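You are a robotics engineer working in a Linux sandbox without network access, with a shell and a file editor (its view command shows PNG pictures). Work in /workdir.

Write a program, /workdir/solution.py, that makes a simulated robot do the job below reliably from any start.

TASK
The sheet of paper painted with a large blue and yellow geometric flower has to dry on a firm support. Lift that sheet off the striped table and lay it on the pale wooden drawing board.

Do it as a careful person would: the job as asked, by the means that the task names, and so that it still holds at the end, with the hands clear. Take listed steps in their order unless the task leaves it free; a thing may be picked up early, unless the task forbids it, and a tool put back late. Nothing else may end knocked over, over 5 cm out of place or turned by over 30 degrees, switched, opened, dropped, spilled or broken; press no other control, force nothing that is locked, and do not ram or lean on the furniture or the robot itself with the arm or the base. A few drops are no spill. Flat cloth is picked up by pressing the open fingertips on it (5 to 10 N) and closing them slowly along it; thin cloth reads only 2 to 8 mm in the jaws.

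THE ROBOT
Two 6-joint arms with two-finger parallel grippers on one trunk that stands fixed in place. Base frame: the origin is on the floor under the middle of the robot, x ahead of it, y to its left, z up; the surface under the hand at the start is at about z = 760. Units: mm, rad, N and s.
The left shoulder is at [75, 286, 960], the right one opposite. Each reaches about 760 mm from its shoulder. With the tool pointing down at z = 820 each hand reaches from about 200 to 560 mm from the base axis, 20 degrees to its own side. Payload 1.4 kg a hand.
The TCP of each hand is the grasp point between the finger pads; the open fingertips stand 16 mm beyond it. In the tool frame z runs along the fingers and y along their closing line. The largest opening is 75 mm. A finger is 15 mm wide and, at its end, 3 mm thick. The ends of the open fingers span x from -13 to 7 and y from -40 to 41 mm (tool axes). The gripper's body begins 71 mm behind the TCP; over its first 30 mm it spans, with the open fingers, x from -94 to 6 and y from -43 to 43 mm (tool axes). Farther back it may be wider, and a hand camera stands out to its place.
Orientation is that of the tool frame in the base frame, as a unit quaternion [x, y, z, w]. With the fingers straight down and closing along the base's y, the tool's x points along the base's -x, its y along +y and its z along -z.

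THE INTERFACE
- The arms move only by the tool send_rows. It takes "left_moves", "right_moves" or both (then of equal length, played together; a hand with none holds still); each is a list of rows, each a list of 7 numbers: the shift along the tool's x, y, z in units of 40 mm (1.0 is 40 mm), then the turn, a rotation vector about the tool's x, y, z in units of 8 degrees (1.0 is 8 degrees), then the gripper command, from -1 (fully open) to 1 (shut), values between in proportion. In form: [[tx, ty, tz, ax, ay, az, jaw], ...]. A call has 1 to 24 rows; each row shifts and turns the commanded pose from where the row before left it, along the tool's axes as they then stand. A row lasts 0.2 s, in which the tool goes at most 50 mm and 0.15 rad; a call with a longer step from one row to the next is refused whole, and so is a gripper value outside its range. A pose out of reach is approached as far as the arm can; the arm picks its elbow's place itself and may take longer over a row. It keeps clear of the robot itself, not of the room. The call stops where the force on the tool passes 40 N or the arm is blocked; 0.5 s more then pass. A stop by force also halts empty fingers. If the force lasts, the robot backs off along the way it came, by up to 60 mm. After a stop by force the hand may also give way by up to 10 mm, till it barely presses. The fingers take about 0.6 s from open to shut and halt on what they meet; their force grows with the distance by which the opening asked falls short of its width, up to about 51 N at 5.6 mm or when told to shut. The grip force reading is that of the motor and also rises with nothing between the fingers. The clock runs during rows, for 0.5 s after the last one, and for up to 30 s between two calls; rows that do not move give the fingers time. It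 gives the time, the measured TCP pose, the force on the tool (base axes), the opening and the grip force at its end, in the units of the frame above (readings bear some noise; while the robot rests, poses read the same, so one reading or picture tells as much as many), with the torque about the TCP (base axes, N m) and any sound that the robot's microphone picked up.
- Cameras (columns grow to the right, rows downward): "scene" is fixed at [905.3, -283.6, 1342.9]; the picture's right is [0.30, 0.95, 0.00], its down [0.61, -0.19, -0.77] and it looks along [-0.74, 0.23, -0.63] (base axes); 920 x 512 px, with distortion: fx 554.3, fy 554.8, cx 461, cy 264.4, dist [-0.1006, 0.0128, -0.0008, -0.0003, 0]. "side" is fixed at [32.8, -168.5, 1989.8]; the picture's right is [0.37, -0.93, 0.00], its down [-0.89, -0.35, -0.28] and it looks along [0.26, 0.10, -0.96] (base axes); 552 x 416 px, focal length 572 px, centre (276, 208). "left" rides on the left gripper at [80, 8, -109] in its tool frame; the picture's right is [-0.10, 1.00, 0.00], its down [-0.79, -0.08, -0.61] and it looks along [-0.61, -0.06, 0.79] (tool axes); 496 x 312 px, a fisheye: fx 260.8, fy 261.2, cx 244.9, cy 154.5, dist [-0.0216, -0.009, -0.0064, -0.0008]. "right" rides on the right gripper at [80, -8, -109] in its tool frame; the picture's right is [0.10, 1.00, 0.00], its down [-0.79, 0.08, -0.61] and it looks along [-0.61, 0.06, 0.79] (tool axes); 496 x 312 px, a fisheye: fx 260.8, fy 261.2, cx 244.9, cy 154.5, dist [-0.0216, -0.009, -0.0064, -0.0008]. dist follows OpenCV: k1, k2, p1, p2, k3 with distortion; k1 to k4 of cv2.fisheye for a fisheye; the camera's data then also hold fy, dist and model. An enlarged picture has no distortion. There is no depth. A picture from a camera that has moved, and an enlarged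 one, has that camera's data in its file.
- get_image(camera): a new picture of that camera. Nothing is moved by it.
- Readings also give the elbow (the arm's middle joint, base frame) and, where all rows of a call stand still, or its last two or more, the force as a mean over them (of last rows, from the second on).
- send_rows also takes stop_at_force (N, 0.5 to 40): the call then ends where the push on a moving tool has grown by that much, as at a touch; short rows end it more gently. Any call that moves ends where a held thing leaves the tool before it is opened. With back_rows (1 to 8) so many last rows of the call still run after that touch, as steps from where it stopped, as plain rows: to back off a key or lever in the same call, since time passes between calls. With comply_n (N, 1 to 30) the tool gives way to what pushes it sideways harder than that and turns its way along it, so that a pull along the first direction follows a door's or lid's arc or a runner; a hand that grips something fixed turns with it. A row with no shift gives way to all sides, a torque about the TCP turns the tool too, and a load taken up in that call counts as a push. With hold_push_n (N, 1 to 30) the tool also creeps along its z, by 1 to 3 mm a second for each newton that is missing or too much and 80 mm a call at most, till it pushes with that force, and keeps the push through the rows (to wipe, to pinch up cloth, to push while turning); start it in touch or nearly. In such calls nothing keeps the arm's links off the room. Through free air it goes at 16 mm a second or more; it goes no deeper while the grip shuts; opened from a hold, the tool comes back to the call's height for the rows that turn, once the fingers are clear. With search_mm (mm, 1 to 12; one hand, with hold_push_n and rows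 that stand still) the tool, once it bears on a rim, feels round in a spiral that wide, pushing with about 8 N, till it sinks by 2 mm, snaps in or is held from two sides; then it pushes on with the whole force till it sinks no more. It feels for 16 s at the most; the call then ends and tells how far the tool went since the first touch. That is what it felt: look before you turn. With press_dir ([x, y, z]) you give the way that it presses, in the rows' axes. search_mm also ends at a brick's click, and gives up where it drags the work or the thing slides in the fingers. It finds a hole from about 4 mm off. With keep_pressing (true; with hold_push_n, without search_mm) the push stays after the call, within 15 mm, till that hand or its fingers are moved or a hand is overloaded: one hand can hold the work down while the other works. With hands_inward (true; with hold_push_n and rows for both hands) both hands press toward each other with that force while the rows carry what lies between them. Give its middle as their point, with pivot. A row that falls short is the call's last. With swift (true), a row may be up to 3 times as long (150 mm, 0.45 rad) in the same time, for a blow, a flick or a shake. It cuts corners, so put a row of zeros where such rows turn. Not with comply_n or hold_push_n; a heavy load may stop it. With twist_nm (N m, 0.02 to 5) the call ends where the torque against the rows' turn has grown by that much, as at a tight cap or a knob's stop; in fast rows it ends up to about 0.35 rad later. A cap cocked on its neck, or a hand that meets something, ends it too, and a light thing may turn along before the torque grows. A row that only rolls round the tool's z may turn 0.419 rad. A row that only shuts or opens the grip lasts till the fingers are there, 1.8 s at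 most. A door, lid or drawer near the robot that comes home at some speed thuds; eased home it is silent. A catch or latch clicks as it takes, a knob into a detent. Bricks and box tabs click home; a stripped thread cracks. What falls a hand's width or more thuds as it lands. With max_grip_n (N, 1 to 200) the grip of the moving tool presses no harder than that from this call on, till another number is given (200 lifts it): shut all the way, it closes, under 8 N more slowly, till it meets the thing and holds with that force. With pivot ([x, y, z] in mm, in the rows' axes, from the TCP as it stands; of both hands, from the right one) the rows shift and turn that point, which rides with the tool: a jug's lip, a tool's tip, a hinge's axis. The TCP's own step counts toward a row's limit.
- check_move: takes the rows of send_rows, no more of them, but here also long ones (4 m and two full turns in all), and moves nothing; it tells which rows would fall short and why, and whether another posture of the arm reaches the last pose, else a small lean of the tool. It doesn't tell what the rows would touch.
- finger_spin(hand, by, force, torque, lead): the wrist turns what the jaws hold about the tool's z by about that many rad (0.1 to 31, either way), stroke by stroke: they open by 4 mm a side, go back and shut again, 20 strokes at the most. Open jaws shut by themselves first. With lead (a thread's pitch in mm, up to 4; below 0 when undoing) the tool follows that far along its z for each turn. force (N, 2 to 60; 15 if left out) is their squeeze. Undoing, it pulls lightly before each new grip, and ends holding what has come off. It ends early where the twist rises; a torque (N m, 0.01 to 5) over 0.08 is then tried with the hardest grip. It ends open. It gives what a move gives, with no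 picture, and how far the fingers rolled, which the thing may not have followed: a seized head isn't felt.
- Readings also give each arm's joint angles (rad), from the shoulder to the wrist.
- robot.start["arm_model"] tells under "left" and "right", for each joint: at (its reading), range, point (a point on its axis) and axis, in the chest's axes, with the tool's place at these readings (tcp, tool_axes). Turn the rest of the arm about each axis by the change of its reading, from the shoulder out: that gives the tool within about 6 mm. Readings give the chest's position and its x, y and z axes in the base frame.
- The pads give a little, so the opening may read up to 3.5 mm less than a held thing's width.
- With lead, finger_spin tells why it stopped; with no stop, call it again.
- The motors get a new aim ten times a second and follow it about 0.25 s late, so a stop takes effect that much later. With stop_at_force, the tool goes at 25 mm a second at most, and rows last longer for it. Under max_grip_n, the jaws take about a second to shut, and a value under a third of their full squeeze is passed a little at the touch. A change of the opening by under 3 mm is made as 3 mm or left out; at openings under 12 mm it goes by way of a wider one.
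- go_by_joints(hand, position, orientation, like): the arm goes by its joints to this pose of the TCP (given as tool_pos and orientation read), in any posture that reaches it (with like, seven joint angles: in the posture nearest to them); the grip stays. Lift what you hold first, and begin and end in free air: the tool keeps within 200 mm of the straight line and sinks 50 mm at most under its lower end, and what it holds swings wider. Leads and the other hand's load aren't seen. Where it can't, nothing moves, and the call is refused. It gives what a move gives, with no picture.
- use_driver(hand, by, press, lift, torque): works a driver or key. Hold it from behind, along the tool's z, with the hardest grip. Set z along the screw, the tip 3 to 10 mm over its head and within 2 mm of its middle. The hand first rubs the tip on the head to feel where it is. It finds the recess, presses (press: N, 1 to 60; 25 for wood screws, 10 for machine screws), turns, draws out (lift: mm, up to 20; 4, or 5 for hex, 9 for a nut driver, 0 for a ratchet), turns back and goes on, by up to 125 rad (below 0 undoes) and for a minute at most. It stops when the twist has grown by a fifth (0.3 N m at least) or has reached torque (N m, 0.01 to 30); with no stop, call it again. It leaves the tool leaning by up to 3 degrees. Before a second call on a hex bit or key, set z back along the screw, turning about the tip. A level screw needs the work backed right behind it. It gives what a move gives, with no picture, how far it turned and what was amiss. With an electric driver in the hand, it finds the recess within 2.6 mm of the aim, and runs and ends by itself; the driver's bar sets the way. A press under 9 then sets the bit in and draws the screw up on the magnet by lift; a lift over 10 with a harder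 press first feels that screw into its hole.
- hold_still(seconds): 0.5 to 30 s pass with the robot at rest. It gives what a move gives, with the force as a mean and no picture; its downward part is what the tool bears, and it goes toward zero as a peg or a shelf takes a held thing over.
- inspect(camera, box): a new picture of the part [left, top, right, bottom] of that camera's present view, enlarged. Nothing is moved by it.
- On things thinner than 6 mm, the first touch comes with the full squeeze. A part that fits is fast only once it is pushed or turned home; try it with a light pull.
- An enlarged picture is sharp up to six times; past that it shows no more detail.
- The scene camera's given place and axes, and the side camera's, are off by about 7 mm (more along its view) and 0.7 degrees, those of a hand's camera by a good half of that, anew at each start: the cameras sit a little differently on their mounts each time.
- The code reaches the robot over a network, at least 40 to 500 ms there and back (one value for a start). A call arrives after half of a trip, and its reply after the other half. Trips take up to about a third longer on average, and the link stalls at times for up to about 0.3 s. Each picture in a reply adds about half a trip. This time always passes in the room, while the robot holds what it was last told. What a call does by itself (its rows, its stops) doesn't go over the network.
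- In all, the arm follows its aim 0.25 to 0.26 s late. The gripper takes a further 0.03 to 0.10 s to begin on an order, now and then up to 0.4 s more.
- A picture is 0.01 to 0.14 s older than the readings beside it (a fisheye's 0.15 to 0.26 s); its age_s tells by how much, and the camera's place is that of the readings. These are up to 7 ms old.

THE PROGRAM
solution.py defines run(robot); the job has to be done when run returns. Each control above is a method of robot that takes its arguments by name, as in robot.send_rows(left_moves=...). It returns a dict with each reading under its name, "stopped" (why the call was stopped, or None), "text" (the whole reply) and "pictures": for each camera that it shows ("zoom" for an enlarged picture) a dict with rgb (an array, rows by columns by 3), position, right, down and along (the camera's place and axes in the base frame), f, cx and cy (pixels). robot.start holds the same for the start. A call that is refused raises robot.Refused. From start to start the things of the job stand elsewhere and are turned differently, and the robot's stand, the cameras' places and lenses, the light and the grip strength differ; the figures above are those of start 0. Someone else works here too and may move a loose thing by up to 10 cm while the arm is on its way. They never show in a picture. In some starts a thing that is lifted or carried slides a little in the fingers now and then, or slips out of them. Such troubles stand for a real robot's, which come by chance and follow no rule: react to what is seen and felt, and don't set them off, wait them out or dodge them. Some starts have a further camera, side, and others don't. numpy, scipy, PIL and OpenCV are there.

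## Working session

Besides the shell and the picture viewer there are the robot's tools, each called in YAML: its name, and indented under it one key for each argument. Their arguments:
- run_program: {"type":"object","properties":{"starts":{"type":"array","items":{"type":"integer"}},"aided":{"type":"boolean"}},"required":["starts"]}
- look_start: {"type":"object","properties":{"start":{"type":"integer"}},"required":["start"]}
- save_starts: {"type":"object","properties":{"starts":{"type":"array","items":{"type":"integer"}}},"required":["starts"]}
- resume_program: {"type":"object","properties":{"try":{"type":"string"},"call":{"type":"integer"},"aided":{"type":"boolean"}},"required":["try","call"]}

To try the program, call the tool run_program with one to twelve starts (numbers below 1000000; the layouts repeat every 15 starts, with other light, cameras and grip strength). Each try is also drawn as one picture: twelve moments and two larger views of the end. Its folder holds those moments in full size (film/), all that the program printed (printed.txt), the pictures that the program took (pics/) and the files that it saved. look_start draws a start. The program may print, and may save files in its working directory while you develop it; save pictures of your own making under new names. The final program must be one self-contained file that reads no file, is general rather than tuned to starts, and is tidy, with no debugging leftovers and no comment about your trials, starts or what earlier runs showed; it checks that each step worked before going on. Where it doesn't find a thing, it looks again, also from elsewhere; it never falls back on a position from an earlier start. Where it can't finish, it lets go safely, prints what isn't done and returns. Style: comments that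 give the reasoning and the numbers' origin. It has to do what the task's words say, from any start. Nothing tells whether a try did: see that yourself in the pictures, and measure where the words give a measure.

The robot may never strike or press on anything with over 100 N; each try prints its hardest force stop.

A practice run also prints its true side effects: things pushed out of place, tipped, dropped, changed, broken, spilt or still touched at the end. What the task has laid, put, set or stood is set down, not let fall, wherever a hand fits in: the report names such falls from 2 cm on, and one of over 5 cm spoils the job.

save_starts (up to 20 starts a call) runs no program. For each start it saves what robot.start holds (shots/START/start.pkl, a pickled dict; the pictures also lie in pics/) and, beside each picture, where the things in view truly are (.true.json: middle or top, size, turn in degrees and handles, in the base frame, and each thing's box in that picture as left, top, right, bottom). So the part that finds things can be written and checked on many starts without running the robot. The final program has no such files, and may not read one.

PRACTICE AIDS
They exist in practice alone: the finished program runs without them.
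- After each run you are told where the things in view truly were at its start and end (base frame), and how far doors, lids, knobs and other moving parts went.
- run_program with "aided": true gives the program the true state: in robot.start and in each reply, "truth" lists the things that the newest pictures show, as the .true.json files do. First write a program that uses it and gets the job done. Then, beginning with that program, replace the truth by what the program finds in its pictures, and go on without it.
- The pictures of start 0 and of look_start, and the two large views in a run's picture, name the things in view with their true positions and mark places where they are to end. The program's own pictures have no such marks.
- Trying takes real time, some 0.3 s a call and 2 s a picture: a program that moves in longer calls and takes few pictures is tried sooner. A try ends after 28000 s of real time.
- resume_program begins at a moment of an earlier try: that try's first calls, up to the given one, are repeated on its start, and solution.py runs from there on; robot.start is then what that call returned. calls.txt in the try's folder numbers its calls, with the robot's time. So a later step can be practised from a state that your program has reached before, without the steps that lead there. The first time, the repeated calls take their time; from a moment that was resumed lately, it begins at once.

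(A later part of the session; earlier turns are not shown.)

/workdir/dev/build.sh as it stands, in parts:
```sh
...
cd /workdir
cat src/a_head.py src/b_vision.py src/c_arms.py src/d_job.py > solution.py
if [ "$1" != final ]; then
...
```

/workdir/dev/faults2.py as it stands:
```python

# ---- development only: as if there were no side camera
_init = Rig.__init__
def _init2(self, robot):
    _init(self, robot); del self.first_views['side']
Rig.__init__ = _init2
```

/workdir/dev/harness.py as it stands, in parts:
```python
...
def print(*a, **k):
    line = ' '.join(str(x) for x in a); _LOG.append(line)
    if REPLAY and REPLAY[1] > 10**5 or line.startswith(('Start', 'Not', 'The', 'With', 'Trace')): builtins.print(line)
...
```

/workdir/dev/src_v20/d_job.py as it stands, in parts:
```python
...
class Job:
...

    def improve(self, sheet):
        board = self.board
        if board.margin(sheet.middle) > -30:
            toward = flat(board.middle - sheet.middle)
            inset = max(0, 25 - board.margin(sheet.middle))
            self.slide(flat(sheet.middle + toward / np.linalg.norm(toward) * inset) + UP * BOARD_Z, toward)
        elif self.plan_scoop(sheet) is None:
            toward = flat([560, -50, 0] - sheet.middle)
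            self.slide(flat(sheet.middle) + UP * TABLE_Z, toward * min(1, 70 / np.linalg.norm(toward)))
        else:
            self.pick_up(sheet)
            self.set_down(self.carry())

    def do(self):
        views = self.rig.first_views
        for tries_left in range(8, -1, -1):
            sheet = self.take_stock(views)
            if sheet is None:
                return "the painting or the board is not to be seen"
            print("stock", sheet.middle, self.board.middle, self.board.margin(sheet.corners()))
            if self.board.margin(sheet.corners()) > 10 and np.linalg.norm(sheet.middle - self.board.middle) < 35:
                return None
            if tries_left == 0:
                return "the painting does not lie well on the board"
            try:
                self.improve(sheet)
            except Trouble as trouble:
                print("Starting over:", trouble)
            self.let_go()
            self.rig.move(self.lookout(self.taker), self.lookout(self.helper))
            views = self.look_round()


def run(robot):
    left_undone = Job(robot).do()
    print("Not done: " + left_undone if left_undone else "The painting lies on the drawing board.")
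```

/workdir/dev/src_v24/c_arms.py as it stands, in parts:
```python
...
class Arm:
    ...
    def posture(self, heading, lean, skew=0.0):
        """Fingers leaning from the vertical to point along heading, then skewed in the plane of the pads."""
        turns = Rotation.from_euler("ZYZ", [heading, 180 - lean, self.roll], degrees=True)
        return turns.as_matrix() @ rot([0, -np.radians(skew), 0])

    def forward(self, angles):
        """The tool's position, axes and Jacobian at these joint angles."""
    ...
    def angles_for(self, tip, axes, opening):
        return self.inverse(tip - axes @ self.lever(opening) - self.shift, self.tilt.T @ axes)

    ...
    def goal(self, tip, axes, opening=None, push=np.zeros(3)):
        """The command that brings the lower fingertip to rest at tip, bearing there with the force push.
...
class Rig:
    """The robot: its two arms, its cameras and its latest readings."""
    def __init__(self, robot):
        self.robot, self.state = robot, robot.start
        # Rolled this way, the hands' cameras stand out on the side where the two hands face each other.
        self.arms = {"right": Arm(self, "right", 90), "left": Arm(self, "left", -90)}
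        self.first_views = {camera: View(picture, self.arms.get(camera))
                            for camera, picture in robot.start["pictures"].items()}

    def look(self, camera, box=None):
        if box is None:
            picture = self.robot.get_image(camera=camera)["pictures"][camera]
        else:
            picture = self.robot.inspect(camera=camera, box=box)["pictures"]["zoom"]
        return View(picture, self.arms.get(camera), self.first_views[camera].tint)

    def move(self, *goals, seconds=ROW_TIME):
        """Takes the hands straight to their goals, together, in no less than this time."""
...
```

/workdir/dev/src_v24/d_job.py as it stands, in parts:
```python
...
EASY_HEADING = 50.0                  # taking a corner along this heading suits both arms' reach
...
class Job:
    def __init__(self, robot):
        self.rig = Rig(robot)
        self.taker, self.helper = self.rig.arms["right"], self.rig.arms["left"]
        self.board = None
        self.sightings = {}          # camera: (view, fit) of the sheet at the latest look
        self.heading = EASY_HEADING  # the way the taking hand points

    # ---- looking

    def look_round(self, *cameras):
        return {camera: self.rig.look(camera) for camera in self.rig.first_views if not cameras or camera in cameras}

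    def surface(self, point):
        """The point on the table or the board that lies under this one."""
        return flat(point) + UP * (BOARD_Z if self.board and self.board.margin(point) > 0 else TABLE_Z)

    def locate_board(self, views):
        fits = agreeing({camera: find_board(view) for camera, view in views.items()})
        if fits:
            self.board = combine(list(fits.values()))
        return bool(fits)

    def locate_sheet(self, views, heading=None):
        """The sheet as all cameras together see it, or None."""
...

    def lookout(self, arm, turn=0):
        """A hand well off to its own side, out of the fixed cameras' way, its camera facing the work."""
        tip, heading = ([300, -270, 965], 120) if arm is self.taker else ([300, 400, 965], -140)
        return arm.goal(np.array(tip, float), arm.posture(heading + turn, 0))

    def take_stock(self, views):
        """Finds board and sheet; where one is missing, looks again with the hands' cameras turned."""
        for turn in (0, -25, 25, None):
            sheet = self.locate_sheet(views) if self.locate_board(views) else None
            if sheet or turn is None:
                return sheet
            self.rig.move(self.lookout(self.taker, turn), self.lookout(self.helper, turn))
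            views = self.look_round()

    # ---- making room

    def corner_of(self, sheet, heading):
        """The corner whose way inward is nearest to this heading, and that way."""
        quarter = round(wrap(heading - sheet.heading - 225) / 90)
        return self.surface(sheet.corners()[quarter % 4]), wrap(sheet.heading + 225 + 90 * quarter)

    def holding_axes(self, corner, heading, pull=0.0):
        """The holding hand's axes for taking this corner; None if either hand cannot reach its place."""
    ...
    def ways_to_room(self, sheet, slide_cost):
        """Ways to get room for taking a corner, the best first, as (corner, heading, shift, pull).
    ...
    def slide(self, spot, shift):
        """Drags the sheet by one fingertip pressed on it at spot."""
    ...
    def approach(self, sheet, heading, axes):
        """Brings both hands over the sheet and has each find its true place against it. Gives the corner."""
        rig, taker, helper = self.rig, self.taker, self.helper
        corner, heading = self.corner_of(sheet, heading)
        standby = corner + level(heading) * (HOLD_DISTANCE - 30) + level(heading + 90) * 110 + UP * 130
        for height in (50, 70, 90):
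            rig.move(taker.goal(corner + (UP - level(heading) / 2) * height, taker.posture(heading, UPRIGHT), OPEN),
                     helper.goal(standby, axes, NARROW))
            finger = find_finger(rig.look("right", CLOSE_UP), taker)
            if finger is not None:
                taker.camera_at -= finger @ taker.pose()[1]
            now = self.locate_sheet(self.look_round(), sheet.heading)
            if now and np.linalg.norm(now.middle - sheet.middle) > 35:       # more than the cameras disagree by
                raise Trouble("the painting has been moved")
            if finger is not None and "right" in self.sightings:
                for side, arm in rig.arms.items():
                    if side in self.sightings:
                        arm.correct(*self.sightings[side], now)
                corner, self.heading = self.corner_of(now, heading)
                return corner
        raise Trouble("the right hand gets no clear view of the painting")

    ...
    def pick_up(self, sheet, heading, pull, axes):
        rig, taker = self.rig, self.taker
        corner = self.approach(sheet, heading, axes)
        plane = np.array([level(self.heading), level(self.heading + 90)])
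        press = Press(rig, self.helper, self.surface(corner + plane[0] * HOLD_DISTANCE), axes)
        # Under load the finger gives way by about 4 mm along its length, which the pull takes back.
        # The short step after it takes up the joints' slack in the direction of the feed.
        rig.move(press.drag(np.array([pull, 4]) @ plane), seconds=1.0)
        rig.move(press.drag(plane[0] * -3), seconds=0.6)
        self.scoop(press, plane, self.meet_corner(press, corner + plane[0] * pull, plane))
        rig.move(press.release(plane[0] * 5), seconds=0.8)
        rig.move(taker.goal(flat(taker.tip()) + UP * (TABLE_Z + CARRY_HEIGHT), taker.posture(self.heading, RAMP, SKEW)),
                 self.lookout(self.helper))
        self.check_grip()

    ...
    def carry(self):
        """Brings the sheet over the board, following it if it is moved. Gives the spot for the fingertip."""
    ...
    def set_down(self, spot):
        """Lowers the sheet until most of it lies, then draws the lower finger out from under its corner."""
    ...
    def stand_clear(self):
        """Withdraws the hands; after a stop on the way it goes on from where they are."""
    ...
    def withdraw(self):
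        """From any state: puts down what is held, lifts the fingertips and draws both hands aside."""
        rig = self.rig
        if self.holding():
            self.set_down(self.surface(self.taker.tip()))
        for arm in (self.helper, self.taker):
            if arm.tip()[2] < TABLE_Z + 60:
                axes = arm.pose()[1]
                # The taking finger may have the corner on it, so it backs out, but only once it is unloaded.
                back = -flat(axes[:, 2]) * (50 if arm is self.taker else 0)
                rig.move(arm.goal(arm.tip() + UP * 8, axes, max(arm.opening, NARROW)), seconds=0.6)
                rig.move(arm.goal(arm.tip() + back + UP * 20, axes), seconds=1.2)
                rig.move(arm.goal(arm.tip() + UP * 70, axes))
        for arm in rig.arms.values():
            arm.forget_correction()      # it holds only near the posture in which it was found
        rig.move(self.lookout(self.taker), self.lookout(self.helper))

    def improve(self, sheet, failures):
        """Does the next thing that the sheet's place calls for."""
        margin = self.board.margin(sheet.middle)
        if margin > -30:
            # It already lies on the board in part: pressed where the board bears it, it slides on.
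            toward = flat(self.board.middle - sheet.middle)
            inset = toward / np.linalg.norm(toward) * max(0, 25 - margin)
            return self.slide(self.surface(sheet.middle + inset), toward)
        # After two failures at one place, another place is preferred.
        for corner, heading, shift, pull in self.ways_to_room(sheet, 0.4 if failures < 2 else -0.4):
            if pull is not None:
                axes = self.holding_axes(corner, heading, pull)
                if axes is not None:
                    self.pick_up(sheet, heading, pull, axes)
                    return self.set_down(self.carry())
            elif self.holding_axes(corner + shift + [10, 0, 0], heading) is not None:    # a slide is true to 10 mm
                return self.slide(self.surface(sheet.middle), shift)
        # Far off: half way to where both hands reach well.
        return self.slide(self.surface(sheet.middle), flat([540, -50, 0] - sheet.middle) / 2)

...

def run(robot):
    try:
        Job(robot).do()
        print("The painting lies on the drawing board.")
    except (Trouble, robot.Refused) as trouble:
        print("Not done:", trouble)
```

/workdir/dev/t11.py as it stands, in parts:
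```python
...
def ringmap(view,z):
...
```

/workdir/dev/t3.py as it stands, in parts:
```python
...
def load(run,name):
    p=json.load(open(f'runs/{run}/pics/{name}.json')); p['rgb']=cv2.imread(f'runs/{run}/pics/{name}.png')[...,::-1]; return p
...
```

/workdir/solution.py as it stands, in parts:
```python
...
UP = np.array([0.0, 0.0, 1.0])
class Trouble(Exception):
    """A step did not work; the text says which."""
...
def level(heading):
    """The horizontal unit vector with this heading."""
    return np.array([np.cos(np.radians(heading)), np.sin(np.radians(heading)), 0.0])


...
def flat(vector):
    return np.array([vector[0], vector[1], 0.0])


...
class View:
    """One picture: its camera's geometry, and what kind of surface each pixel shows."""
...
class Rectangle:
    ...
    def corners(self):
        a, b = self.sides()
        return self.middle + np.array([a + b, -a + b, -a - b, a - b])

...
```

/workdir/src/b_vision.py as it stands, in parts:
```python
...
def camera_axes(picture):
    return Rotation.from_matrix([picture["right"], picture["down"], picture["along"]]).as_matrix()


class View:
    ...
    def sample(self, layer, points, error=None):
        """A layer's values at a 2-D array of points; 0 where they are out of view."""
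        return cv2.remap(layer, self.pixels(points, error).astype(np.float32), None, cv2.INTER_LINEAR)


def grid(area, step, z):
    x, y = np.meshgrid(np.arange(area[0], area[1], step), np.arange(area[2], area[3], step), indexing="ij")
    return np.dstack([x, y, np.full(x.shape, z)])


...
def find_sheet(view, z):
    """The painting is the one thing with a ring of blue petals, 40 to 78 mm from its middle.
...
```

```bash
cd /workdir; python3 - <<'E'
from PIL import Image
ims=[Image.open('runs/028_start506/pics/'+n+'.png').convert('RGB') for n in ('000_scene','000_right','000_left')]
W=Image.new('RGB',(1416,624))
W.paste(ims[0],(0,0)); W.paste(ims[1],(920,0)); W.paste(ims[2],(920,312))
W.save('dev/m.jpg',quality=88)
E
grep -E '^(sheet|Stock|The|Start|Not|With)' runs/028_start506/log.txt | head -30; python3 dev/t10.py 500 540
```

```text
sheet scene [640. -58.] 3; right [634. -47.] 5;
Stock [638. -57. 761.] [365. 103. 766.] -179.0
The pick: heading 48 pull 0 lean 52
sheet scene [640. -58.] 3; right [641. -59.] 3; left [637. -77.] -1;
Starting over: the corner does not ride up the pad
sheet scene [630. -73.] -8;
Stock [630. -73. 761.] [365. 101. 766.] -195.0
The pick: heading 37 pull 0 lean 60
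sheet scene [629. -72.] -8; right [624. -65.] -8; left [619. -86.] -12;
Starting over: the corner does not ride up the pad
sheet scene [616. -83.] -21;
Stock [616. -83. 761.] [366. 100. 766.] -199.0
The slide [615.5 -83.3 760. ] [-30.  15.   0.]
sheet scene [584. -76.] -45;
Stock [584. -76. 761.] [358. 109. 766.] -181.0
The slide [584.4 -75.9 760. ] [-22.2  12.9   0. ]
sheet scene [561. -65.] -64;
Stock [561. -65. 761.] [357. 114. 766.] -148.0
The pick: heading 71 pull 0 lean 45
sheet scene [561. -64.] -64; right [565. -69.] -63; left [564. -84.] -67;
Starting over: the corner is not to be seen
sheet scene [555. -67.] -65; right [556. -74.] -63;
Stock [558. -75. 761.] [358. 116. 766.] -157.0
The pick: heading 70 pull 0 lean 45
sheet scene [555. -67.] -65; right [559. -73.] -64; left [560. -85.] -68;
sheet scene [362. 123.] -62;
Stock [362. 123. 767.] [356. 115. 766.] 42.0
The painting lies on the drawing board.
500 B3 sc/ri/le/si S12 a2 sc/ri/si h47 p0 l45              501 B4 sc/ri/le/si S6 a2 sc/ri/si h47 p0 l45
502 B8 sc/ri/le/si S4 a2 sc/ri/le/si h47 p8 l45            503 B1 sc/ri/le/si S10 a3 sc/ri/si h48 p8 l45
504 B2 sc/ri/le/si S8 a2 sc/ri/si h47 p16 l45              505 B5 sc/ri/le/si S5 a2 sc/ri/si h47 p8 l45
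506 B4 sc/ri/le/si S11 a3 sc/ri/si h48 p24 l60             507 B3 sc/ri/le/si S7 a2 sc/ri/si h47 p8 l60
508 B5 sc/ri/le/si S7 a3 sc/ri/si h48 p0 l45               509 B2 sc/ri/le/si S7 a2 sc/ri/si h47 p8 l45
510 B5 sc/ri/le/si S5 a2 sc/ri/si h47 p8 l45               511 B6 sc/ri/le/si S7 a3 sc/ri/si h48 p8 l45
512 B5 sc/ri/le/si S5 a3 sc/ri/si h48 p8 l45               513 B2 sc/ri/le/si S3 a3 sc/ri/si h48 p8 l60
514 B4 sc/ri/le/si S7 a2 sc/ri/si h47 p8 l60               515 B4 sc/ri/le/si S5 a3 sc/ri/si h48 p8 l45
516 B2 sc/ri/le/si S14 a2 sc/ri/si h47 p8 l45              517 B7 sc/ri/le/si S13 a2 sc/ri/si h47 p8 l45
518 B6 sc/ri/le/si S8 a2 sc/ri/le/si h47 p8 l45            519 B0 sc/ri/le/si S7 a2 sc/ri/le/si h47 p0 l45
520 B10 sc/ri/le/si S8 a2 sc/ri/si h47 p8 l52              521 B2 sc/ri/le/si S11 a3 sc/ri/si h48 p16 l60
522 B2 sc/ri/le/si S9 a2 sc/si h47 p8 l60                  523 B2 sc/ri/le/si S8 a2 sc/ri/si h47 p8 l45
524 B4 sc/ri/le/si S11 a3 sc/ri/si h48 p8 l45              525 B2 sc/ri/le/si S7 a2 sc/ri/si h47 p8 l45
526 B8 sc/ri/le/si S11 a3 sc/ri/si h48 p8 l45              527 B4 sc/ri/le/si S9 a3 sc/ri/si h48 p8 l45
528 B2 sc/ri/le/si S1 a2 sc/ri/si h47 p8 l60               529 B6 sc/ri/le/si S19 a2 ri/si h47 p8 l52
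530 B2 sc/ri/le/si S2 a2 sc/ri/si h47 p0 l45               531 B6 sc/ri/le S13 a2 sc/ri/si h47 p8 l45
532 B1 sc/ri/le S2 a3 sc/si h48 p8 l45                     533 B3 sc/ri/le/si S7 a2 sc/ri/si h47 p0 l45
534 B7 sc/ri/le/si S14 a2 sc/ri/le/si h47 p8 l45           535 B3 sc/ri/le/si S4 a2 sc/ri/si h47 p8 l45
536 B11 sc/ri/le/si S12 a2 sc/ri/si h47 p16 l60            537 B5 sc/ri/le/si S5 a2 sc/ri/si h47 p8 l60
538 B8 sc/ri/le/si S11 a2 sc/ri/le/si h47 p8 l45           539 B5 sc/ri/le/si S6 a2 sc/ri/si h47 p0 l45
```

View /workdir/dev/m.jpg

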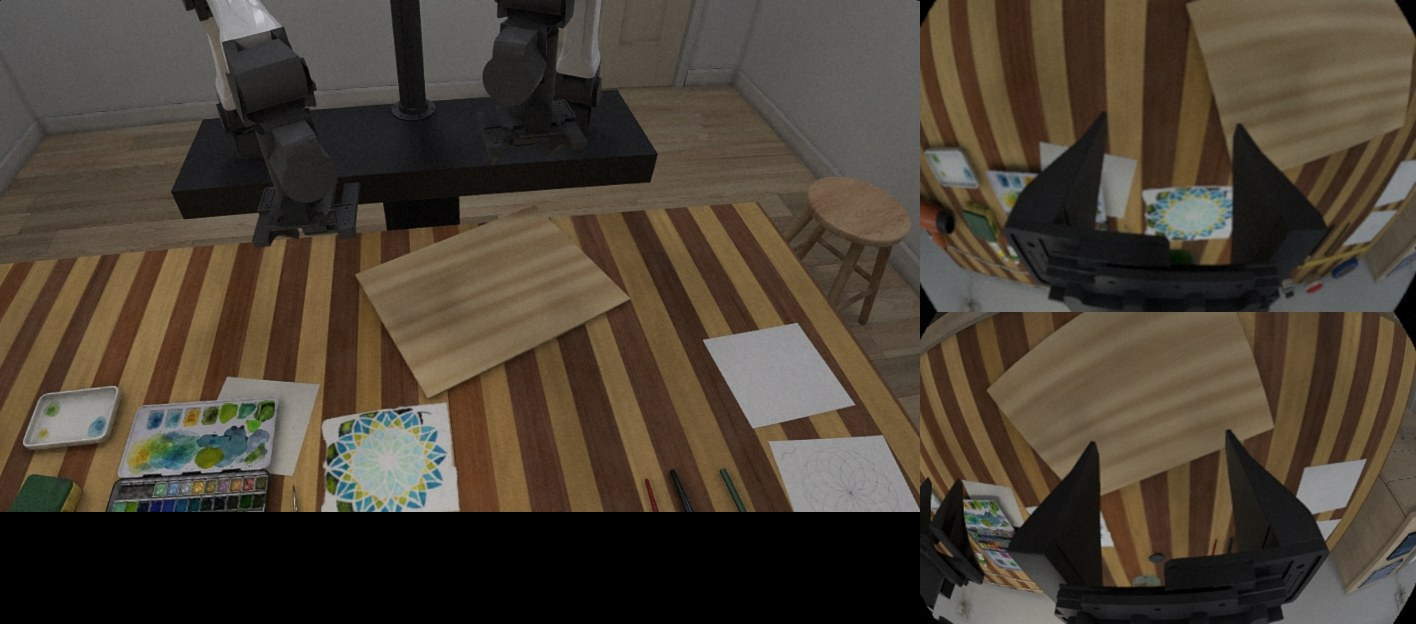

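```bash
cd /workdir; cat > dev/k7.py <<'E'
import sys,pickle,glob,json
exec(''.join(open('src/'+f).read() for f in ('a_head.py','b_vision.py','c_arms.py','d_job.py'))); np.set_printoptions(suppress=True,precision=2,linewidth=200)
tall={}
for s in range(15):
    for f in glob.glob('shots/%d/pics/*.true.json'%s):
        d=json.load(open(f)); d=d if isinstance(d,list) else next(v for v in d.values() if isinstance(v,list))
        for t in d:
            if t.get('top_z',0)>810: tall.setdefault(t['name'],set()).add((*[int(x) for x in t['centre'][:2]],int(t['top_z'])))
for k,v in tall.items(): print(k,sorted(v))
class R: start=pickle.load(open('shots/506/start.pkl','rb'))
rig=Rig(R)
mask=np.ones((312,496),np.uint8)
cv2.fillPoly(mask,[np.array([(183,110),(180,228),(250,235),(250,262),(312,262),(318,120),(345,170),(408,222),(385,312),(120,312),(85,220),(140,165)])],0)
cv2.fillPoly(mask,[np.array([(0,0),(15,0),(0,60)]),np.array([(496,0),(470,0),(496,60)])],0)
S=grid((440,780,-230,100),10,760); B=grid((200,560,-200,350),10,766)
for side,cands in (('right',[(300,-270,965,120,0),(380,-230,965,120,30),(340,-250,1000,125,30),(340,-250,1000,135,30),(360,-260,1000,135,25),(380,-280,1000,140,25),(400,-280,1020,140,25),(400,-300,1000,150,25),(360,-260,1040,135,25)]),('left',[(300,400,965,-140,0),(360,330,965,-140,30),(320,380,1000,-140,20),(360,380,1020,-150,20),(400,380,1020,-160,20),(340,380,1040,-150,15)])):
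    arm=rig.arms[side]
    for x,y,z,h,sk in cands:
        out=''
        for turn in (0,-25,25):
            ax=arm.posture(h+turn,0,sk); q=arm.angles_for(np.array([x,y,z],float),ax,75)
            if q is None: out+=' | unreachable'; continue
            pos=arm.forward(q)[0]; v=rig.first_views[side]; v.origin=pos+ax@arm.camera_at; v.axes=arm.camera_axes@ax.T
            out+=' | S%.2f B%.2f m%.2f e%.1f'%(v.sample(mask.astype(np.float32),S).mean(),v.sample(mask.astype(np.float32),B).mean(),np.abs(q[:,None]-arm.limits).min(),q[2])
            if turn==0: out+=' cam%s'%v.origin.round().astype(int)
        print(side,(x,y,z,h,sk),out)
E
python3 dev/k7.py
```

```text
right (300, -270, 965, 120, 0)  | S0.51 B0.69 m0.22 e1.8 cam[ 216 -281 1091] | S0.62 B0.90 m0.21 e1.7 | S0.42 B0.53 m0.21 e1.9
right (380, -230, 965, 120, 30)  | S0.99 B0.86 m0.76 e2.0 cam[ 251 -267 1035] | S0.98 B0.55 m0.76 e1.9 | S0.95 B0.90 m0.63 e2.0
right (340, -250, 1000, 125, 30)  | S0.99 B0.89 m0.56 e2.0 cam[ 214 -298 1070] | S0.99 B0.72 m0.60 e2.0 | S0.98 B0.93 m0.39 e1.9
right (340, -250, 1000, 135, 30)  | S0.97 B0.90 m0.51 e2.0 cam[ 225 -319 1070] | S0.99 B0.85 m0.60 e2.0 | S0.99 B0.94 m0.29 e1.9
right (360, -260, 1000, 135, 25)  | S0.95 B0.89 m0.44 e1.9 cam[ 249 -325 1081] | S0.97 B0.86 m0.52 e1.8 | S0.98 B0.93 m0.26 e1.8
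right (380, -280, 1000, 140, 25)  | S0.95 B0.91 m0.39 e1.8 cam[ 275 -354 1081] | S0.98 B0.89 m0.51 e1.8 | S0.98 B0.94 m0.18 e1.7
right (400, -280, 1020, 140, 25)  | S0.97 B0.90 m0.31 e1.6 cam[ 295 -354 1101] | S0.99 B0.85 m0.43 e1.6 | S0.99 B0.95 m0.10 e1.5
right (400, -300, 1000, 150, 25)  | S0.92 B0.93 m0.29 e1.7 cam[ 310 -391 1081] | S0.98 B0.93 m0.46 e1.7 | S0.98 B0.97 m0.05 e1.6
right (360, -260, 1040, 135, 25)  | S0.98 B0.89 m0.28 e1.7 cam[ 249 -325 1121] | S1.00 B0.83 m0.36 e1.7 | S0.99 B0.94 m0.10 e1.6
left (300, 400, 965, -140, 0)  | S0.21 B0.47 m0.21 e1.9 cam[ 225  439 1090] | S0.12 B0.58 m0.19 e2.0 | S0.02 B0.71 m0.22 e1.8
left (360, 330, 965, -140, 30)  | S0.93 B0.84 m0.49 e2.0 cam[ 252  409 1034] | S0.90 B0.86 m0.21 e1.9 | S0.80 B0.82 m0.69 e2.1
left (320, 380, 1000, -140, 20)  | S0.96 B0.86 m0.18 e1.8 cam[ 221  448 1091] | S0.70 B0.95 m0.00 e1.8 | S0.61 B0.89 m0.32 e1.9
left (360, 380, 1020, -150, 20)  | S0.92 B0.87 m0.06 e1.6 cam[ 274  465 1111] | unreachable | S0.73 B0.85 m0.23 e1.7
left (400, 380, 1020, -160, 20)  | unreachable | unreachable | S0.78 B0.82 m0.17 e1.5
left (340, 380, 1040, -150, 15)  | unreachable | unreachable | S0.69 B0.84 m0.08 e1.6
```

```bash
cd /workdir; python3 - <<'E'
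s=open('src/d_job.py').read()
old=s[s.index("    def lookout(self"):s.index("    # ---- making room")]
new='''    def lookout(self, arm, turn=0):
        """A hand high on its own side, out of the fixed cameras' way.

        Wide open and skewed by 30 degrees, the fingers leave its camera a free view of the work.
        """
        tip, heading = ([360, -250, 1000], 125) if arm is self.taker else ([360, 350, 980], -130)
        return arm.goal(np.array(tip, float), arm.posture(heading + turn, 0, 30), 75.0)

    def take_stock(self):
        """Finds board and sheet from the lookouts; where one is missing, looks again with the hands turned."""
        for turn in (0, -25, 25):
            if turn:
                self.rig.move(self.lookout(self.taker, turn), self.lookout(self.helper, turn))
            views = self.look_round()
            sheet = self.locate_sheet(views) if self.locate_board(views) else None
            if sheet:
                return sheet
        raise Trouble("the painting or the board is not to be seen")

'''
s=s.replace(old,new)

s=s.replace('''        self.heading = EASY_HEADING  # the way the taking hand points
''','''        self.heading = EASY_HEADING  # the way the taking hand points
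        self.failures = 0            # attempts in a row that came to nothing
''')
s=s.replace('''            if now and np.linalg.norm(now.middle - sheet.middle) > 35:       # more than the cameras disagree by
''','''            # The cameras disagree by up to 35 mm. A difference that comes back is theirs, not a move.
            if now and np.linalg.norm(now.middle - sheet.middle) > 35 * (1 + self.failures):
''')
s=s.replace('''        corner = self.approach(sheet, heading, axes)
        plane = np.array([level(self.heading), level(self.heading + 90)])
''','''        corner = self.approach(sheet, heading, axes)
        axes = self.holding_axes(corner, self.heading, pull)     # anew, since the corrections change the reach
        if axes is None:
            raise Trouble("the hands do not reach far enough")
        plane = np.array([level(self.heading), level(self.heading + 90)])
''')
old=s[s.index("                # The taking finger may have the corner on it"):s.index("                rig.move(arm.goal(arm.tip() + UP * 8")]
s=s.replace(old,'''                # A finger may have the corner on it, so it backs out, but only once it is unloaded.
                back = -flat(axes[:, 2]) * 50
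''')
old=s[s.index("    def improve(self"):s.index("def run(robot)")]
new='''    def improve(self, sheet):
        """Does the next thing that the sheet's place calls for."""
        margin = self.board.margin(sheet.middle)
        if margin > -30:
            # It already lies on the board in part: pressed where the board bears it, it slides on.
            toward = flat(self.board.middle - sheet.middle)
            inset = toward / np.linalg.norm(toward) * max(0, 25 - margin)
            return self.slide(self.surface(sheet.middle + inset), toward)
        # Each failure calls for more reach to spare, and after two of them another place is preferred.
        spare = level(0) * 15 * min(self.failures, 3)
        for corner, heading, shift, pull in self.ways_to_room(sheet, 0.4 if self.failures < 2 else -0.4):
            if pull is not None:
                axes = self.holding_axes(corner + spare, heading, pull)
                if axes is not None:
                    self.pick_up(sheet, heading, pull, axes)
                    return self.set_down(self.carry())
            # A slide is true to 10 mm.
            elif self.holding_axes(corner + shift + spare + level(0) * 10, heading) is not None:
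                return self.slide(self.surface(sheet.middle), shift)
        # Far off: half way to where both hands reach well.
        return self.slide(self.surface(sheet.middle), flat([540, -50, 0] - sheet.middle) / 2)

    def do(self):
        """Looks and acts in turn until the sheet is seen lying well on the board."""
        for tries_left in range(12, -1, -1):
            self.stand_clear()
            sheet = self.take_stock()
            # 10 mm to spare cover what the cameras may be off by.
            if self.board.margin(sheet.corners()).min() > 10 and np.linalg.norm(sheet.middle - self.board.middle) < 35:
                return
            if tries_left == 0:
                raise Trouble("the painting does not lie well on the board")
            try:
                self.improve(sheet)
                self.failures = 0
            except (Trouble, self.rig.robot.Refused) as trouble:
                print("Starting over:", trouble)
                self.failures += 1


'''
s=s.replace(old,new)
s=s.replace("for camera in self.rig.first_views if","for camera in self.rig.tints if")
open('src/d_job.py','w').write(s)
s=open('src/c_arms.py').read()
s=s.replace('''        self.first_views = {camera: View(picture, self.arms.get(camera))
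                            for camera, picture in robot.start["pictures"].items()}
''','''        # Each camera's colour cast is taken from its first picture, which shows much of the table.
        self.tints = {camera: View(picture, self.arms.get(camera)).tint
                      for camera, picture in robot.start["pictures"].items()}
''').replace("self.first_views[camera].tint","self.tints[camera]")
open('src/c_arms.py','w').write(s)
s=open('dev/faults2.py').read().replace("first_views","tints"); open('dev/faults2.py','w').write(s)
s=open('dev/k7.py').read()
s=s.replace("v=rig.first_views[side]","v=View(R.start['pictures'][side],arm)")
i=s.index("for side,cands in"); j=s.index("\n",i)
s=s[:i]+"for side,cands in (('right',[(360,-250,1000,125,30)]),('left',[(360,350,980,-130,30)])):"+s[j:]
open('dev/k7.py','w').write(s)
E
python3 dev/k7.py; dev/build.sh; cat dev/faults2.py >> solution.py; grep -n first_views solution.py
```

```text
right (360, -250, 1000, 125, 30)  | S0.99 B0.88 m0.58 e1.9 cam[ 234 -298 1070] | S0.99 B0.66 m0.62 e1.9 | S0.98 B0.92 m0.41 e1.9
left (360, 350, 980, -130, 30)  | S0.87 B0.83 m0.49 e2.0 cam[ 240  409 1049] | S0.93 B0.87 m0.23 e1.9 | S0.90 B0.72 m0.66 e2.0
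```

run_program:
  starts: [529,506,525]
  aided: true

```text
start 529: the program ran to its end; ended at 67 s after 53 calls; force stops 0; side effects: none; picture: runs/029_start529/film.png
truly, at the start (base frame, mm): flower painting middle [643.0, -70.0, 761.0], its own corners [[564.0, 12.0, 762.0], [575.0, -156.0, 763.0], [720.0, -150.0, 762.0], [714.0, 15.0, 762.0]], 0% lying open; drawing board middle [375.0, 212.0, 763.0], turned 90.0 degrees; paper towel middle [570.0, -245.0, 760.0], its own corners [[517.0, -164.0, 761.0], [490.0, -301.0, 760.0], [623.0, -327.0, 760.0], [649.0, -189.0, 761.0]], 0% lying open; brush drawer middle [396.0, 290.0, 648.0], slid to 0.0 (shut 0.0, open 300.0); mixing flap middle [590.0, -315.0, 772.0], turned to 180.0 degrees (shut 0.0, open 180.0); bronze pan middle [661.0, -225.0, 767.0], turned -90.0 degrees; copper pan middle [661.0, -241.0, 767.0], turned -90.0 degrees; deep gold pan middle [661.0, -257.0, 767.0], turned -90.0 degrees; olive pan middle [683.0, -225.0, 767.0], turned -90.0 degrees; pearl pink pan middle [661.0, -273.0, 767.0], turned -90.0 degrees; sap green pan middle [683.0, -241.0, 767.0], turned -90.0 degrees; pale gold pan middle [661.0, -289.0, 767.0], turned -90.0 degrees; forest green pan middle [683.0, -257.0, 767.0], turned -90.0 degrees; bright gold pan middle [661.0, -305.0, 767.0], turned -90.0 degrees; blank sheet middle [575.0, 490.0, 760.0], its own corners [[494.0, 567.0, 761.0], [506.0, 402.0, 761.0], [656.0, 413.0, 761.0], [644.0, 578.0, 761.0]], 0% lying open; indigo pan middle [683.0, -273.0, 767.0], turned -90.0 degrees
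truly, at the end (base frame, mm): flower painting middle [388.0, 201.0, 767.0], its own corners [[282.0, 159.0, 768.0], [442.0, 105.0, 769.0], [492.0, 241.0, 768.0], [337.0, 299.0, 768.0]], 0% lying open; drawing board middle [375.0, 212.0, 763.0], turned 90.0 degrees; paper towel middle [570.0, -245.0, 760.0], its own corners [[517.0, -164.0, 761.0], [490.0, -301.0, 760.0], [623.0, -327.0, 760.0], [649.0, -189.0, 761.0]], 0% lying open; brush drawer middle [396.0, 290.0, 648.0], slid to 0.0 (shut 0.0, open 300.0); mixing flap middle [590.0, -315.0, 772.0], turned to 180.0 degrees (shut 0.0, open 180.0); blank sheet middle [575.0, 490.0, 760.0], its own corners [[494.0, 567.0, 761.0], [506.0, 402.0, 761.0], [656.0, 413.0, 761.0], [644.0, 578.0, 761.0]], 0% lying open; bronze pan middle [661.0, -225.0, 767.0], turned -90.0 degrees; copper pan middle [661.0, -241.0, 767.0], turned -90.0 degrees; deep gold pan middle [661.0, -257.0, 767.0], turned -90.0 degrees; pearl pink pan middle [661.0, -273.0, 767.0], turned -90.0 degrees; pale gold pan middle [661.0, -289.0, 767.0], turned -90.0 degrees; bright gold pan middle [661.0, -305.0, 767.0], turned -90.0 degrees; silver pan middle [661.0, -321.0, 767.0], turned -90.0 degrees; pearl blue pan middle [660.0, -337.0, 767.0], turned -90.0 degrees; olive pan middle [683.0, -225.0, 767.0], turned -90.0 degrees; pearl green pan middle [660.0, -353.0, 767.0], turned -90.0 degrees
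truly, parts that move: brush drawer slides from 0 (shut) to 300 (open) mm: 0 at the start, 0 to 0 on the way, 0 at the end; mixing flap turns from 0 (shut) to 180 (open) degrees: 180 at the start, 180 to 180 on the way, 180 at the end
The pick: heading 46 pull 8 lean 60
The painting lies on the drawing board.

start 506: the program ran to its end; ended at 73 s after 49 calls; force stops 0; side effects: none; picture: runs/029_start506/film.png
truly, at the start (base frame, mm): flower painting middle [643.0, -70.0, 761.0], its own corners [[564.0, 12.0, 762.0], [575.0, -157.0, 763.0], [720.0, -150.0, 762.0], [714.0, 15.0, 762.0]], 0% lying open; drawing board middle [363.0, 99.0, 763.0], turned -67.0 degrees; paper towel middle [570.0, -245.0, 760.0], its own corners [[517.0, -164.0, 761.0], [490.0, -301.0, 760.0], [623.0, -327.0, 760.0], [649.0, -189.0, 761.0]], 0% lying open; mixing flap middle [590.0, -315.0, 772.0], turned to 180.0 degrees (shut 0.0, open 180.0); bronze pan middle [661.0, -225.0, 767.0], turned -90.0 degrees; copper pan middle [661.0, -241.0, 767.0], turned -90.0 degrees; deep gold pan middle [661.0, -257.0, 767.0], turned -90.0 degrees; pearl pink pan middle [661.0, -273.0, 767.0], turned -90.0 degrees; olive pan middle [683.0, -225.0, 767.0], turned -90.0 degrees; pale gold pan middle [661.0, -289.0, 767.0], turned -90.0 degrees; sap green pan middle [683.0, -241.0, 767.0], turned -90.0 degrees; bright gold pan middle [661.0, -305.0, 767.0], turned -90.0 degrees; forest green pan middle [683.0, -257.0, 767.0], turned -90.0 degrees; indigo pan middle [683.0, -273.0, 767.0], turned -90.0 degrees; silver pan middle [660.0, -321.0, 767.0], turned -90.0 degrees; viridian pan middle [683.0, -289.0, 767.0], turned -90.0 degrees
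truly, at the end (base frame, mm): flower painting middle [356.0, 115.0, 767.0], its own corners [[252.0, 161.0, 768.0], [325.0, 9.0, 769.0], [457.0, 69.0, 768.0], [391.0, 220.0, 768.0]], 0% lying open; drawing board middle [363.0, 99.0, 763.0], turned -67.0 degrees; paper towel middle [570.0, -245.0, 760.0], its own corners [[517.0, -164.0, 761.0], [490.0, -301.0, 760.0], [623.0, -327.0, 760.0], [649.0, -189.0, 761.0]], 0% lying open; mixing flap middle [590.0, -315.0, 772.0], turned to 180.0 degrees (shut 0.0, open 180.0); blank sheet middle [575.0, 490.0, 760.0], its own corners [[495.0, 567.0, 761.0], [506.0, 402.0, 761.0], [656.0, 413.0, 761.0], [644.0, 577.0, 761.0]], 0% lying open; bronze pan middle [661.0, -225.0, 767.0], turned -90.0 degrees; copper pan middle [661.0, -241.0, 767.0], turned -90.0 degrees; deep gold pan middle [661.0, -257.0, 767.0], turned -90.0 degrees; pearl pink pan middle [661.0, -273.0, 767.0], turned -90.0 degrees; pale gold pan middle [661.0, -289.0, 767.0], turned -90.0 degrees; bright gold pan middle [661.0, -305.0, 767.0], turned -90.0 degrees; silver pan middle [660.0, -321.0, 767.0], turned -90.0 degrees; pearl blue pan middle [660.0, -337.0, 767.0], turned -90.0 degrees; olive pan middle [683.0, -225.0, 767.0], turned -90.0 degrees; sap green pan middle [683.0, -241.0, 767.0], turned -90.0 degrees; forest green pan middle [683.0, -257.0, 767.0], turned -90.0 degrees
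truly, parts that move: mixing flap turns from 0 (shut) to 180 (open) degrees: 180 at the start, 180 to 180 on the way, 180 at the end
The pick: heading 48 pull 0 lean 52
The painting lies on the drawing board.

start 525: the program ran to its end; ended at 83 s after 57 calls; force stops 0; side effects: none; picture: runs/029_start525/film.png
truly, at the start (base frame, mm): flower painting middle [593.0, -120.0, 761.0], its own corners [[514.0, -38.0, 762.0], [525.0, -207.0, 763.0], [670.0, -200.0, 762.0], [664.0, -35.0, 762.0]], 0% lying open; drawing board middle [267.0, -72.0, 763.0], turned 88.0 degrees; paper towel middle [520.0, -295.0, 760.0], its own corners [[467.0, -214.0, 761.0], [440.0, -351.0, 760.0], [573.0, -377.0, 760.0], [599.0, -239.0, 761.0]], 0% lying open; mixing flap middle [540.0, -365.0, 772.0], turned to 180.0 degrees (shut 0.0, open 180.0); bronze pan middle [611.0, -275.0, 767.0], turned -90.0 degrees; copper pan middle [611.0, -291.0, 767.0], turned -90.0 degrees; deep gold pan middle [611.0, -307.0, 767.0], turned -90.0 degrees; pearl pink pan middle [611.0, -323.0, 767.0], turned -90.0 degrees; pale gold pan middle [611.0, -339.0, 767.0], turned -90.0 degrees; olive pan middle [633.0, -275.0, 767.0], turned -90.0 degrees; bright gold pan middle [611.0, -355.0, 767.0], turned -90.0 degrees; sap green pan middle [633.0, -291.0, 767.0], turned -90.0 degrees; forest green pan middle [633.0, -307.0, 767.0], turned -90.0 degrees; silver pan middle [610.0, -371.0, 767.0], turned -90.0 degrees; indigo pan middle [633.0, -323.0, 767.0], turned -90.0 degrees; pearl blue pan middle [610.0, -387.0, 767.0], turned -90.0 degrees
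truly, at the end (base frame, mm): flower painting middle [256.0, -71.0, 767.0], its own corners [[165.0, -139.0, 768.0], [334.0, -149.0, 769.0], [346.0, -5.0, 768.0], [181.0, 10.0, 768.0]], 0% lying open; drawing board middle [267.0, -72.0, 763.0], turned 88.0 degrees; paper towel middle [520.0, -295.0, 760.0], its own corners [[467.0, -214.0, 761.0], [440.0, -351.0, 760.0], [573.0, -377.0, 760.0], [599.0, -239.0, 761.0]], 0% lying open; blank sheet middle [525.0, 440.0, 760.0], its own corners [[445.0, 517.0, 761.0], [456.0, 352.0, 761.0], [606.0, 363.0, 761.0], [594.0, 527.0, 761.0]], 0% lying open; mixing flap middle [540.0, -365.0, 772.0], turned to 180.0 degrees (shut 0.0, open 180.0); bronze pan middle [611.0, -275.0, 767.0], turned -90.0 degrees; copper pan middle [611.0, -291.0, 767.0], turned -90.0 degrees; deep gold pan middle [611.0, -307.0, 767.0], turned -90.0 degrees; pearl pink pan middle [611.0, -323.0, 767.0], turned -90.0 degrees; pale gold pan middle [611.0, -339.0, 767.0], turned -90.0 degrees; olive pan middle [633.0, -275.0, 767.0], turned -90.0 degrees; bright gold pan middle [611.0, -355.0, 767.0], turned -90.0 degrees; sap green pan middle [633.0, -291.0, 767.0], turned -90.0 degrees; forest green pan middle [633.0, -307.0, 767.0], turned -90.0 degrees; silver pan middle [610.0, -371.0, 767.0], turned -90.0 degrees; indigo pan middle [633.0, -323.0, 767.0], turned -90.0 degrees
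truly, parts that move: mixing flap turns from 0 (shut) to 180 (open) degrees: 180 at the start, 180 to 180 on the way, 180 at the end
The pick: heading 47 pull 8 lean 45
The painting lies on the drawing board.
```

```bash
cd /workdir; for s in 529 506 525; do grep -E '^(sheet|Stock|The|Start|Not|With|correct)' runs/029_start$s/log.txt; done; python3 - <<'E'
from PIL import Image
W=Image.new('RGB',(1416,1248))
for k,s in enumerate((506,529)):
    ims=[Image.open('runs/029_start%d/pics/'%s+n+'.png').convert('RGB') for n in ('002_scene','003_right','004_left')]
    W.paste(ims[0],(0,624*k)); W.paste(ims[1],(920,624*k)); W.paste(ims[2],(920,312+624*k))
W.save('dev/m.jpg',quality=88)
E
```

```text
sheet right [637. -64.] 1;
Stock [637. -64. 761.] [381. 214. 766.] -199.0
The pick: heading 46 pull 8 lean 60
sheet right [641. -66.] 1; left [635. -75.] -1;
correct right [-11.2  -1.1   3. ] [ 0.8  5.6 -0.4]
correct left [-1.2  4.6  3.3] [-0.2  4.5  1.4]
sheet scene [390. 209.] 70; right [394. 197.] 69; left [391. 194.] 67;
Stock [392. 203. 767.] [382. 214. 766.] 23.0
The painting lies on the drawing board.
sheet scene [640. -58.] 3;
Stock [640. -58. 761.] [366. 102. 766.] -179.0
The pick: heading 48 pull 0 lean 52
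sheet scene [638. -59.] 3; right [640. -60.] 3; left [636. -77.] -1;
correct right [-0.2  2.8  6.1] [ 2.2  0.1 -0.1]
correct left [-4.2  9.9  7.3] [-0.4  2.4  4. ]
sheet scene [362. 125.] 25; left [346. 111.] 22;
Stock [362. 121. 767.] [366. 101. 766.] 54.0
The painting lies on the drawing board.
sheet scene [ 584. -118.] 2; right [ 607. -148.] -6;
Stock [ 588. -114.  761.] [263. -75. 766.] -271.0
The pick: heading 47 pull 8 lean 45
sheet right [ 613. -132.] -7; left [ 610. -113.] 3;
correct right [ 0.8 -1.3  7.3] [-1.7  0.2  5.4]
correct left [ 5.5 -2.7 26.6] [-1.  -2.2 -4.5]
sheet scene [244. -78.] 85; right [278. -46.] 77; left [285. -77.] 87;
Stock [253. -73. 767.] [262. -76. 766.] 39.0
The painting lies on the drawing board.
```

View /workdir/dev/m.jpg

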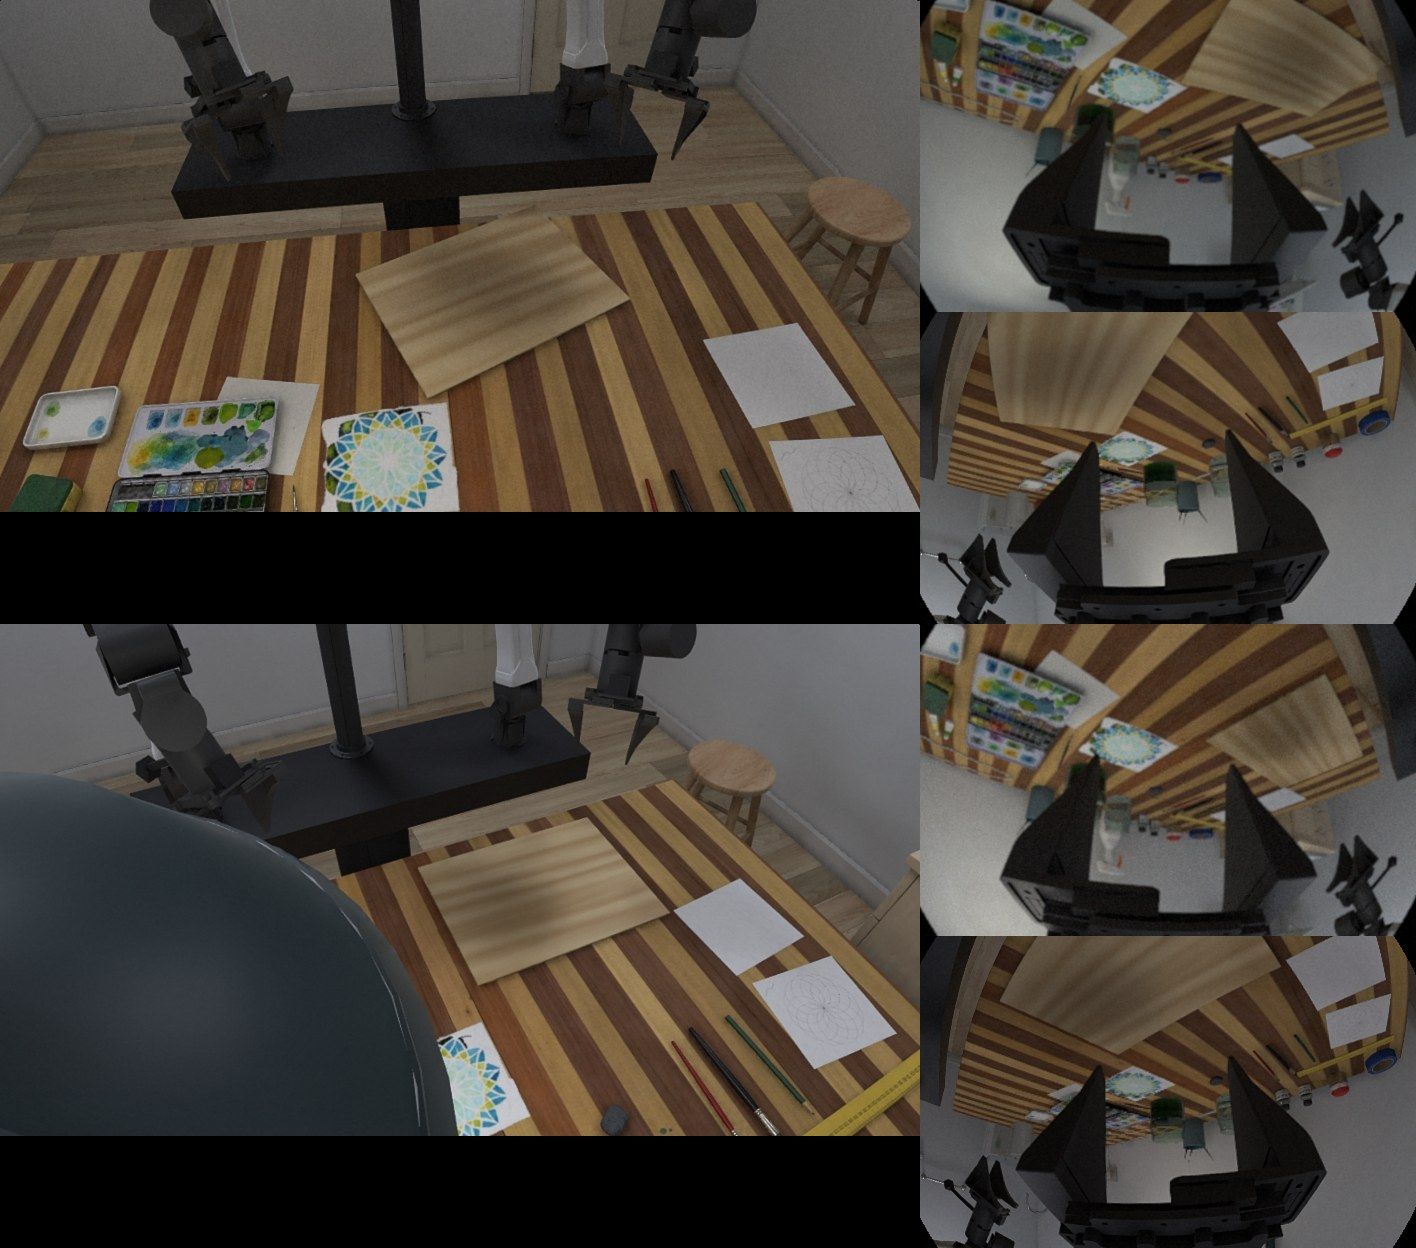

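```bash
cd /workdir; cat > dev/t13.py <<'E'
import sys,pickle,glob,json
exec(''.join(open('src/'+f).read() for f in ('a_head.py','b_vision.py','c_arms.py','d_job.py'))); np.set_printoptions(suppress=True,precision=2,linewidth=200)
exec(open('dev/t11.py').read().split('def ringmap')[1].split('def one')[0].join(['def ringmap','']))
ims=[]
for f in sorted(glob.glob(sys.argv[1]+'*/rec.pkl')):
    L=pickle.load(open(f,'rb'))
    class R: start=L[0][2]
    rig=Rig(R); true=None
    for n,(name,k,r) in enumerate(L):
        for t in r.get('truth') or []:
            if t['name']=='flower painting': true=np.array(t['centre'])
        if name=='send_rows': rig.state=r
        if name=='get_image' and k['camera'] in rig.arms and (n<6 or n>len(L)-5):
            c=k['camera']; v=View(r['pictures'][c],rig.arms.get(c),rig.tints[c])
            spots,ring,mid=ringmap(v,761); d=np.linalg.norm(spots[...,:2]-true[:2],axis=2)
            s=np.where(d<90,ring*mid,-1); i=np.unravel_index(s.argmax(),s.shape)
            P=spots[i]+grid([-110,110]*2,2.0,0); rr=np.linalg.norm(P-spots[i],axis=2); b=v.sample(v.blueness,P)
            print(f.split('/')[1],n,c,'ring %.2f mid %.2f'%(ring[i],mid[i]),'off',(spots[i]-true)[:2],'b mid %.2f'%b[rr<30].mean(),np.percentile(b[(rr>40)&(rr<78)],[25,50,75,90]),[(q.middle[:2].round(),round(q.support)) for q in find_sheet(v,761)])
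            ims.append(np.vstack([np.clip(v.sample(v.rgb,P)*1.2,0,255)[::-1,::-1,::-1],255*np.dstack([v.sample(l,P) for l in (v.petals,v.paper,v.wood)])[::-1,::-1]]).astype(np.uint8))
while len(ims)%12: ims.append(ims[0]*0)
cv2.imwrite('dev/m.jpg',np.vstack([np.hstack(ims[i:i+12]) for i in range(0,len(ims),12)]),[1,92])
E
python3 dev/t13.py runs/029
```

```text
029_start506 3 right ring 0.36 mid 1.00 off [-33. -15.] b mid 0.75 [0.61 0.72 0.87 0.98] []
029_start506 4 left ring 0.25 mid 1.00 off [-24.   6.] b mid 0.77 [0.69 0.77 0.86 0.96] []
029_start506 48 right ring 0.47 mid 1.00 off [-13. -41.] b mid 0.74 [0.58 0.73 0.88 1.01] []
029_start506 49 left ring 0.92 mid 1.00 off [-19.  -2.] b mid 0.76 [0.66 0.79 0.99 1.17] [(array([346., 111.]), 57), (array([292., 115.]), 25)]
029_start525 3 right ring 0.59 mid 1.00 off [ 8. -1.] b mid 0.74 [0.65 0.76 0.92 1.05] [(array([ 607., -148.]), 48), (array([ 626., -176.]), 25)]
029_start525 4 left ring 0.10 mid 0.98 off [-43.  74.] b mid 0.76 [0.45 0.69 0.8  0.9 ] []
029_start525 56 right ring 0.66 mid 1.00 off [21. 55.] b mid 0.76 [0.48 0.77 0.92 1.1 ] [(array([276., -57.]), 31), (array([ 263., -125.]), 23)]
029_start525 57 left ring 0.72 mid 1.00 off [ -6. -17.] b mid 0.78 [0.7  0.79 0.94 1.05] [(array([284., -76.]), 56), (array([272., -80.]), 24)]
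029_start529 3 right ring 0.53 mid 1.00 off [84. 30.] b mid 0.78 [0.71 0.79 0.87 1.04] [(array([651., -90.]), 29), (array([637., -64.]), 48)]
029_start529 4 left ring 0.45 mid 1.00 off [  6. -36.] b mid 0.77 [0.72 0.8  0.91 1.01] []
029_start529 52 right ring 0.51 mid 1.00 off [48. 53.] b mid 0.76 [0.72 0.81 0.9  1.02] [(array([387., 196.]), 43), (array([390., 240.]), 37)]
029_start529 53 left ring 1.00 mid 1.00 off [  9. -16.] b mid 0.77 [0.68 0.83 1.07 1.32] [(array([392., 196.]), 41), (array([342., 163.]), 35)]
```

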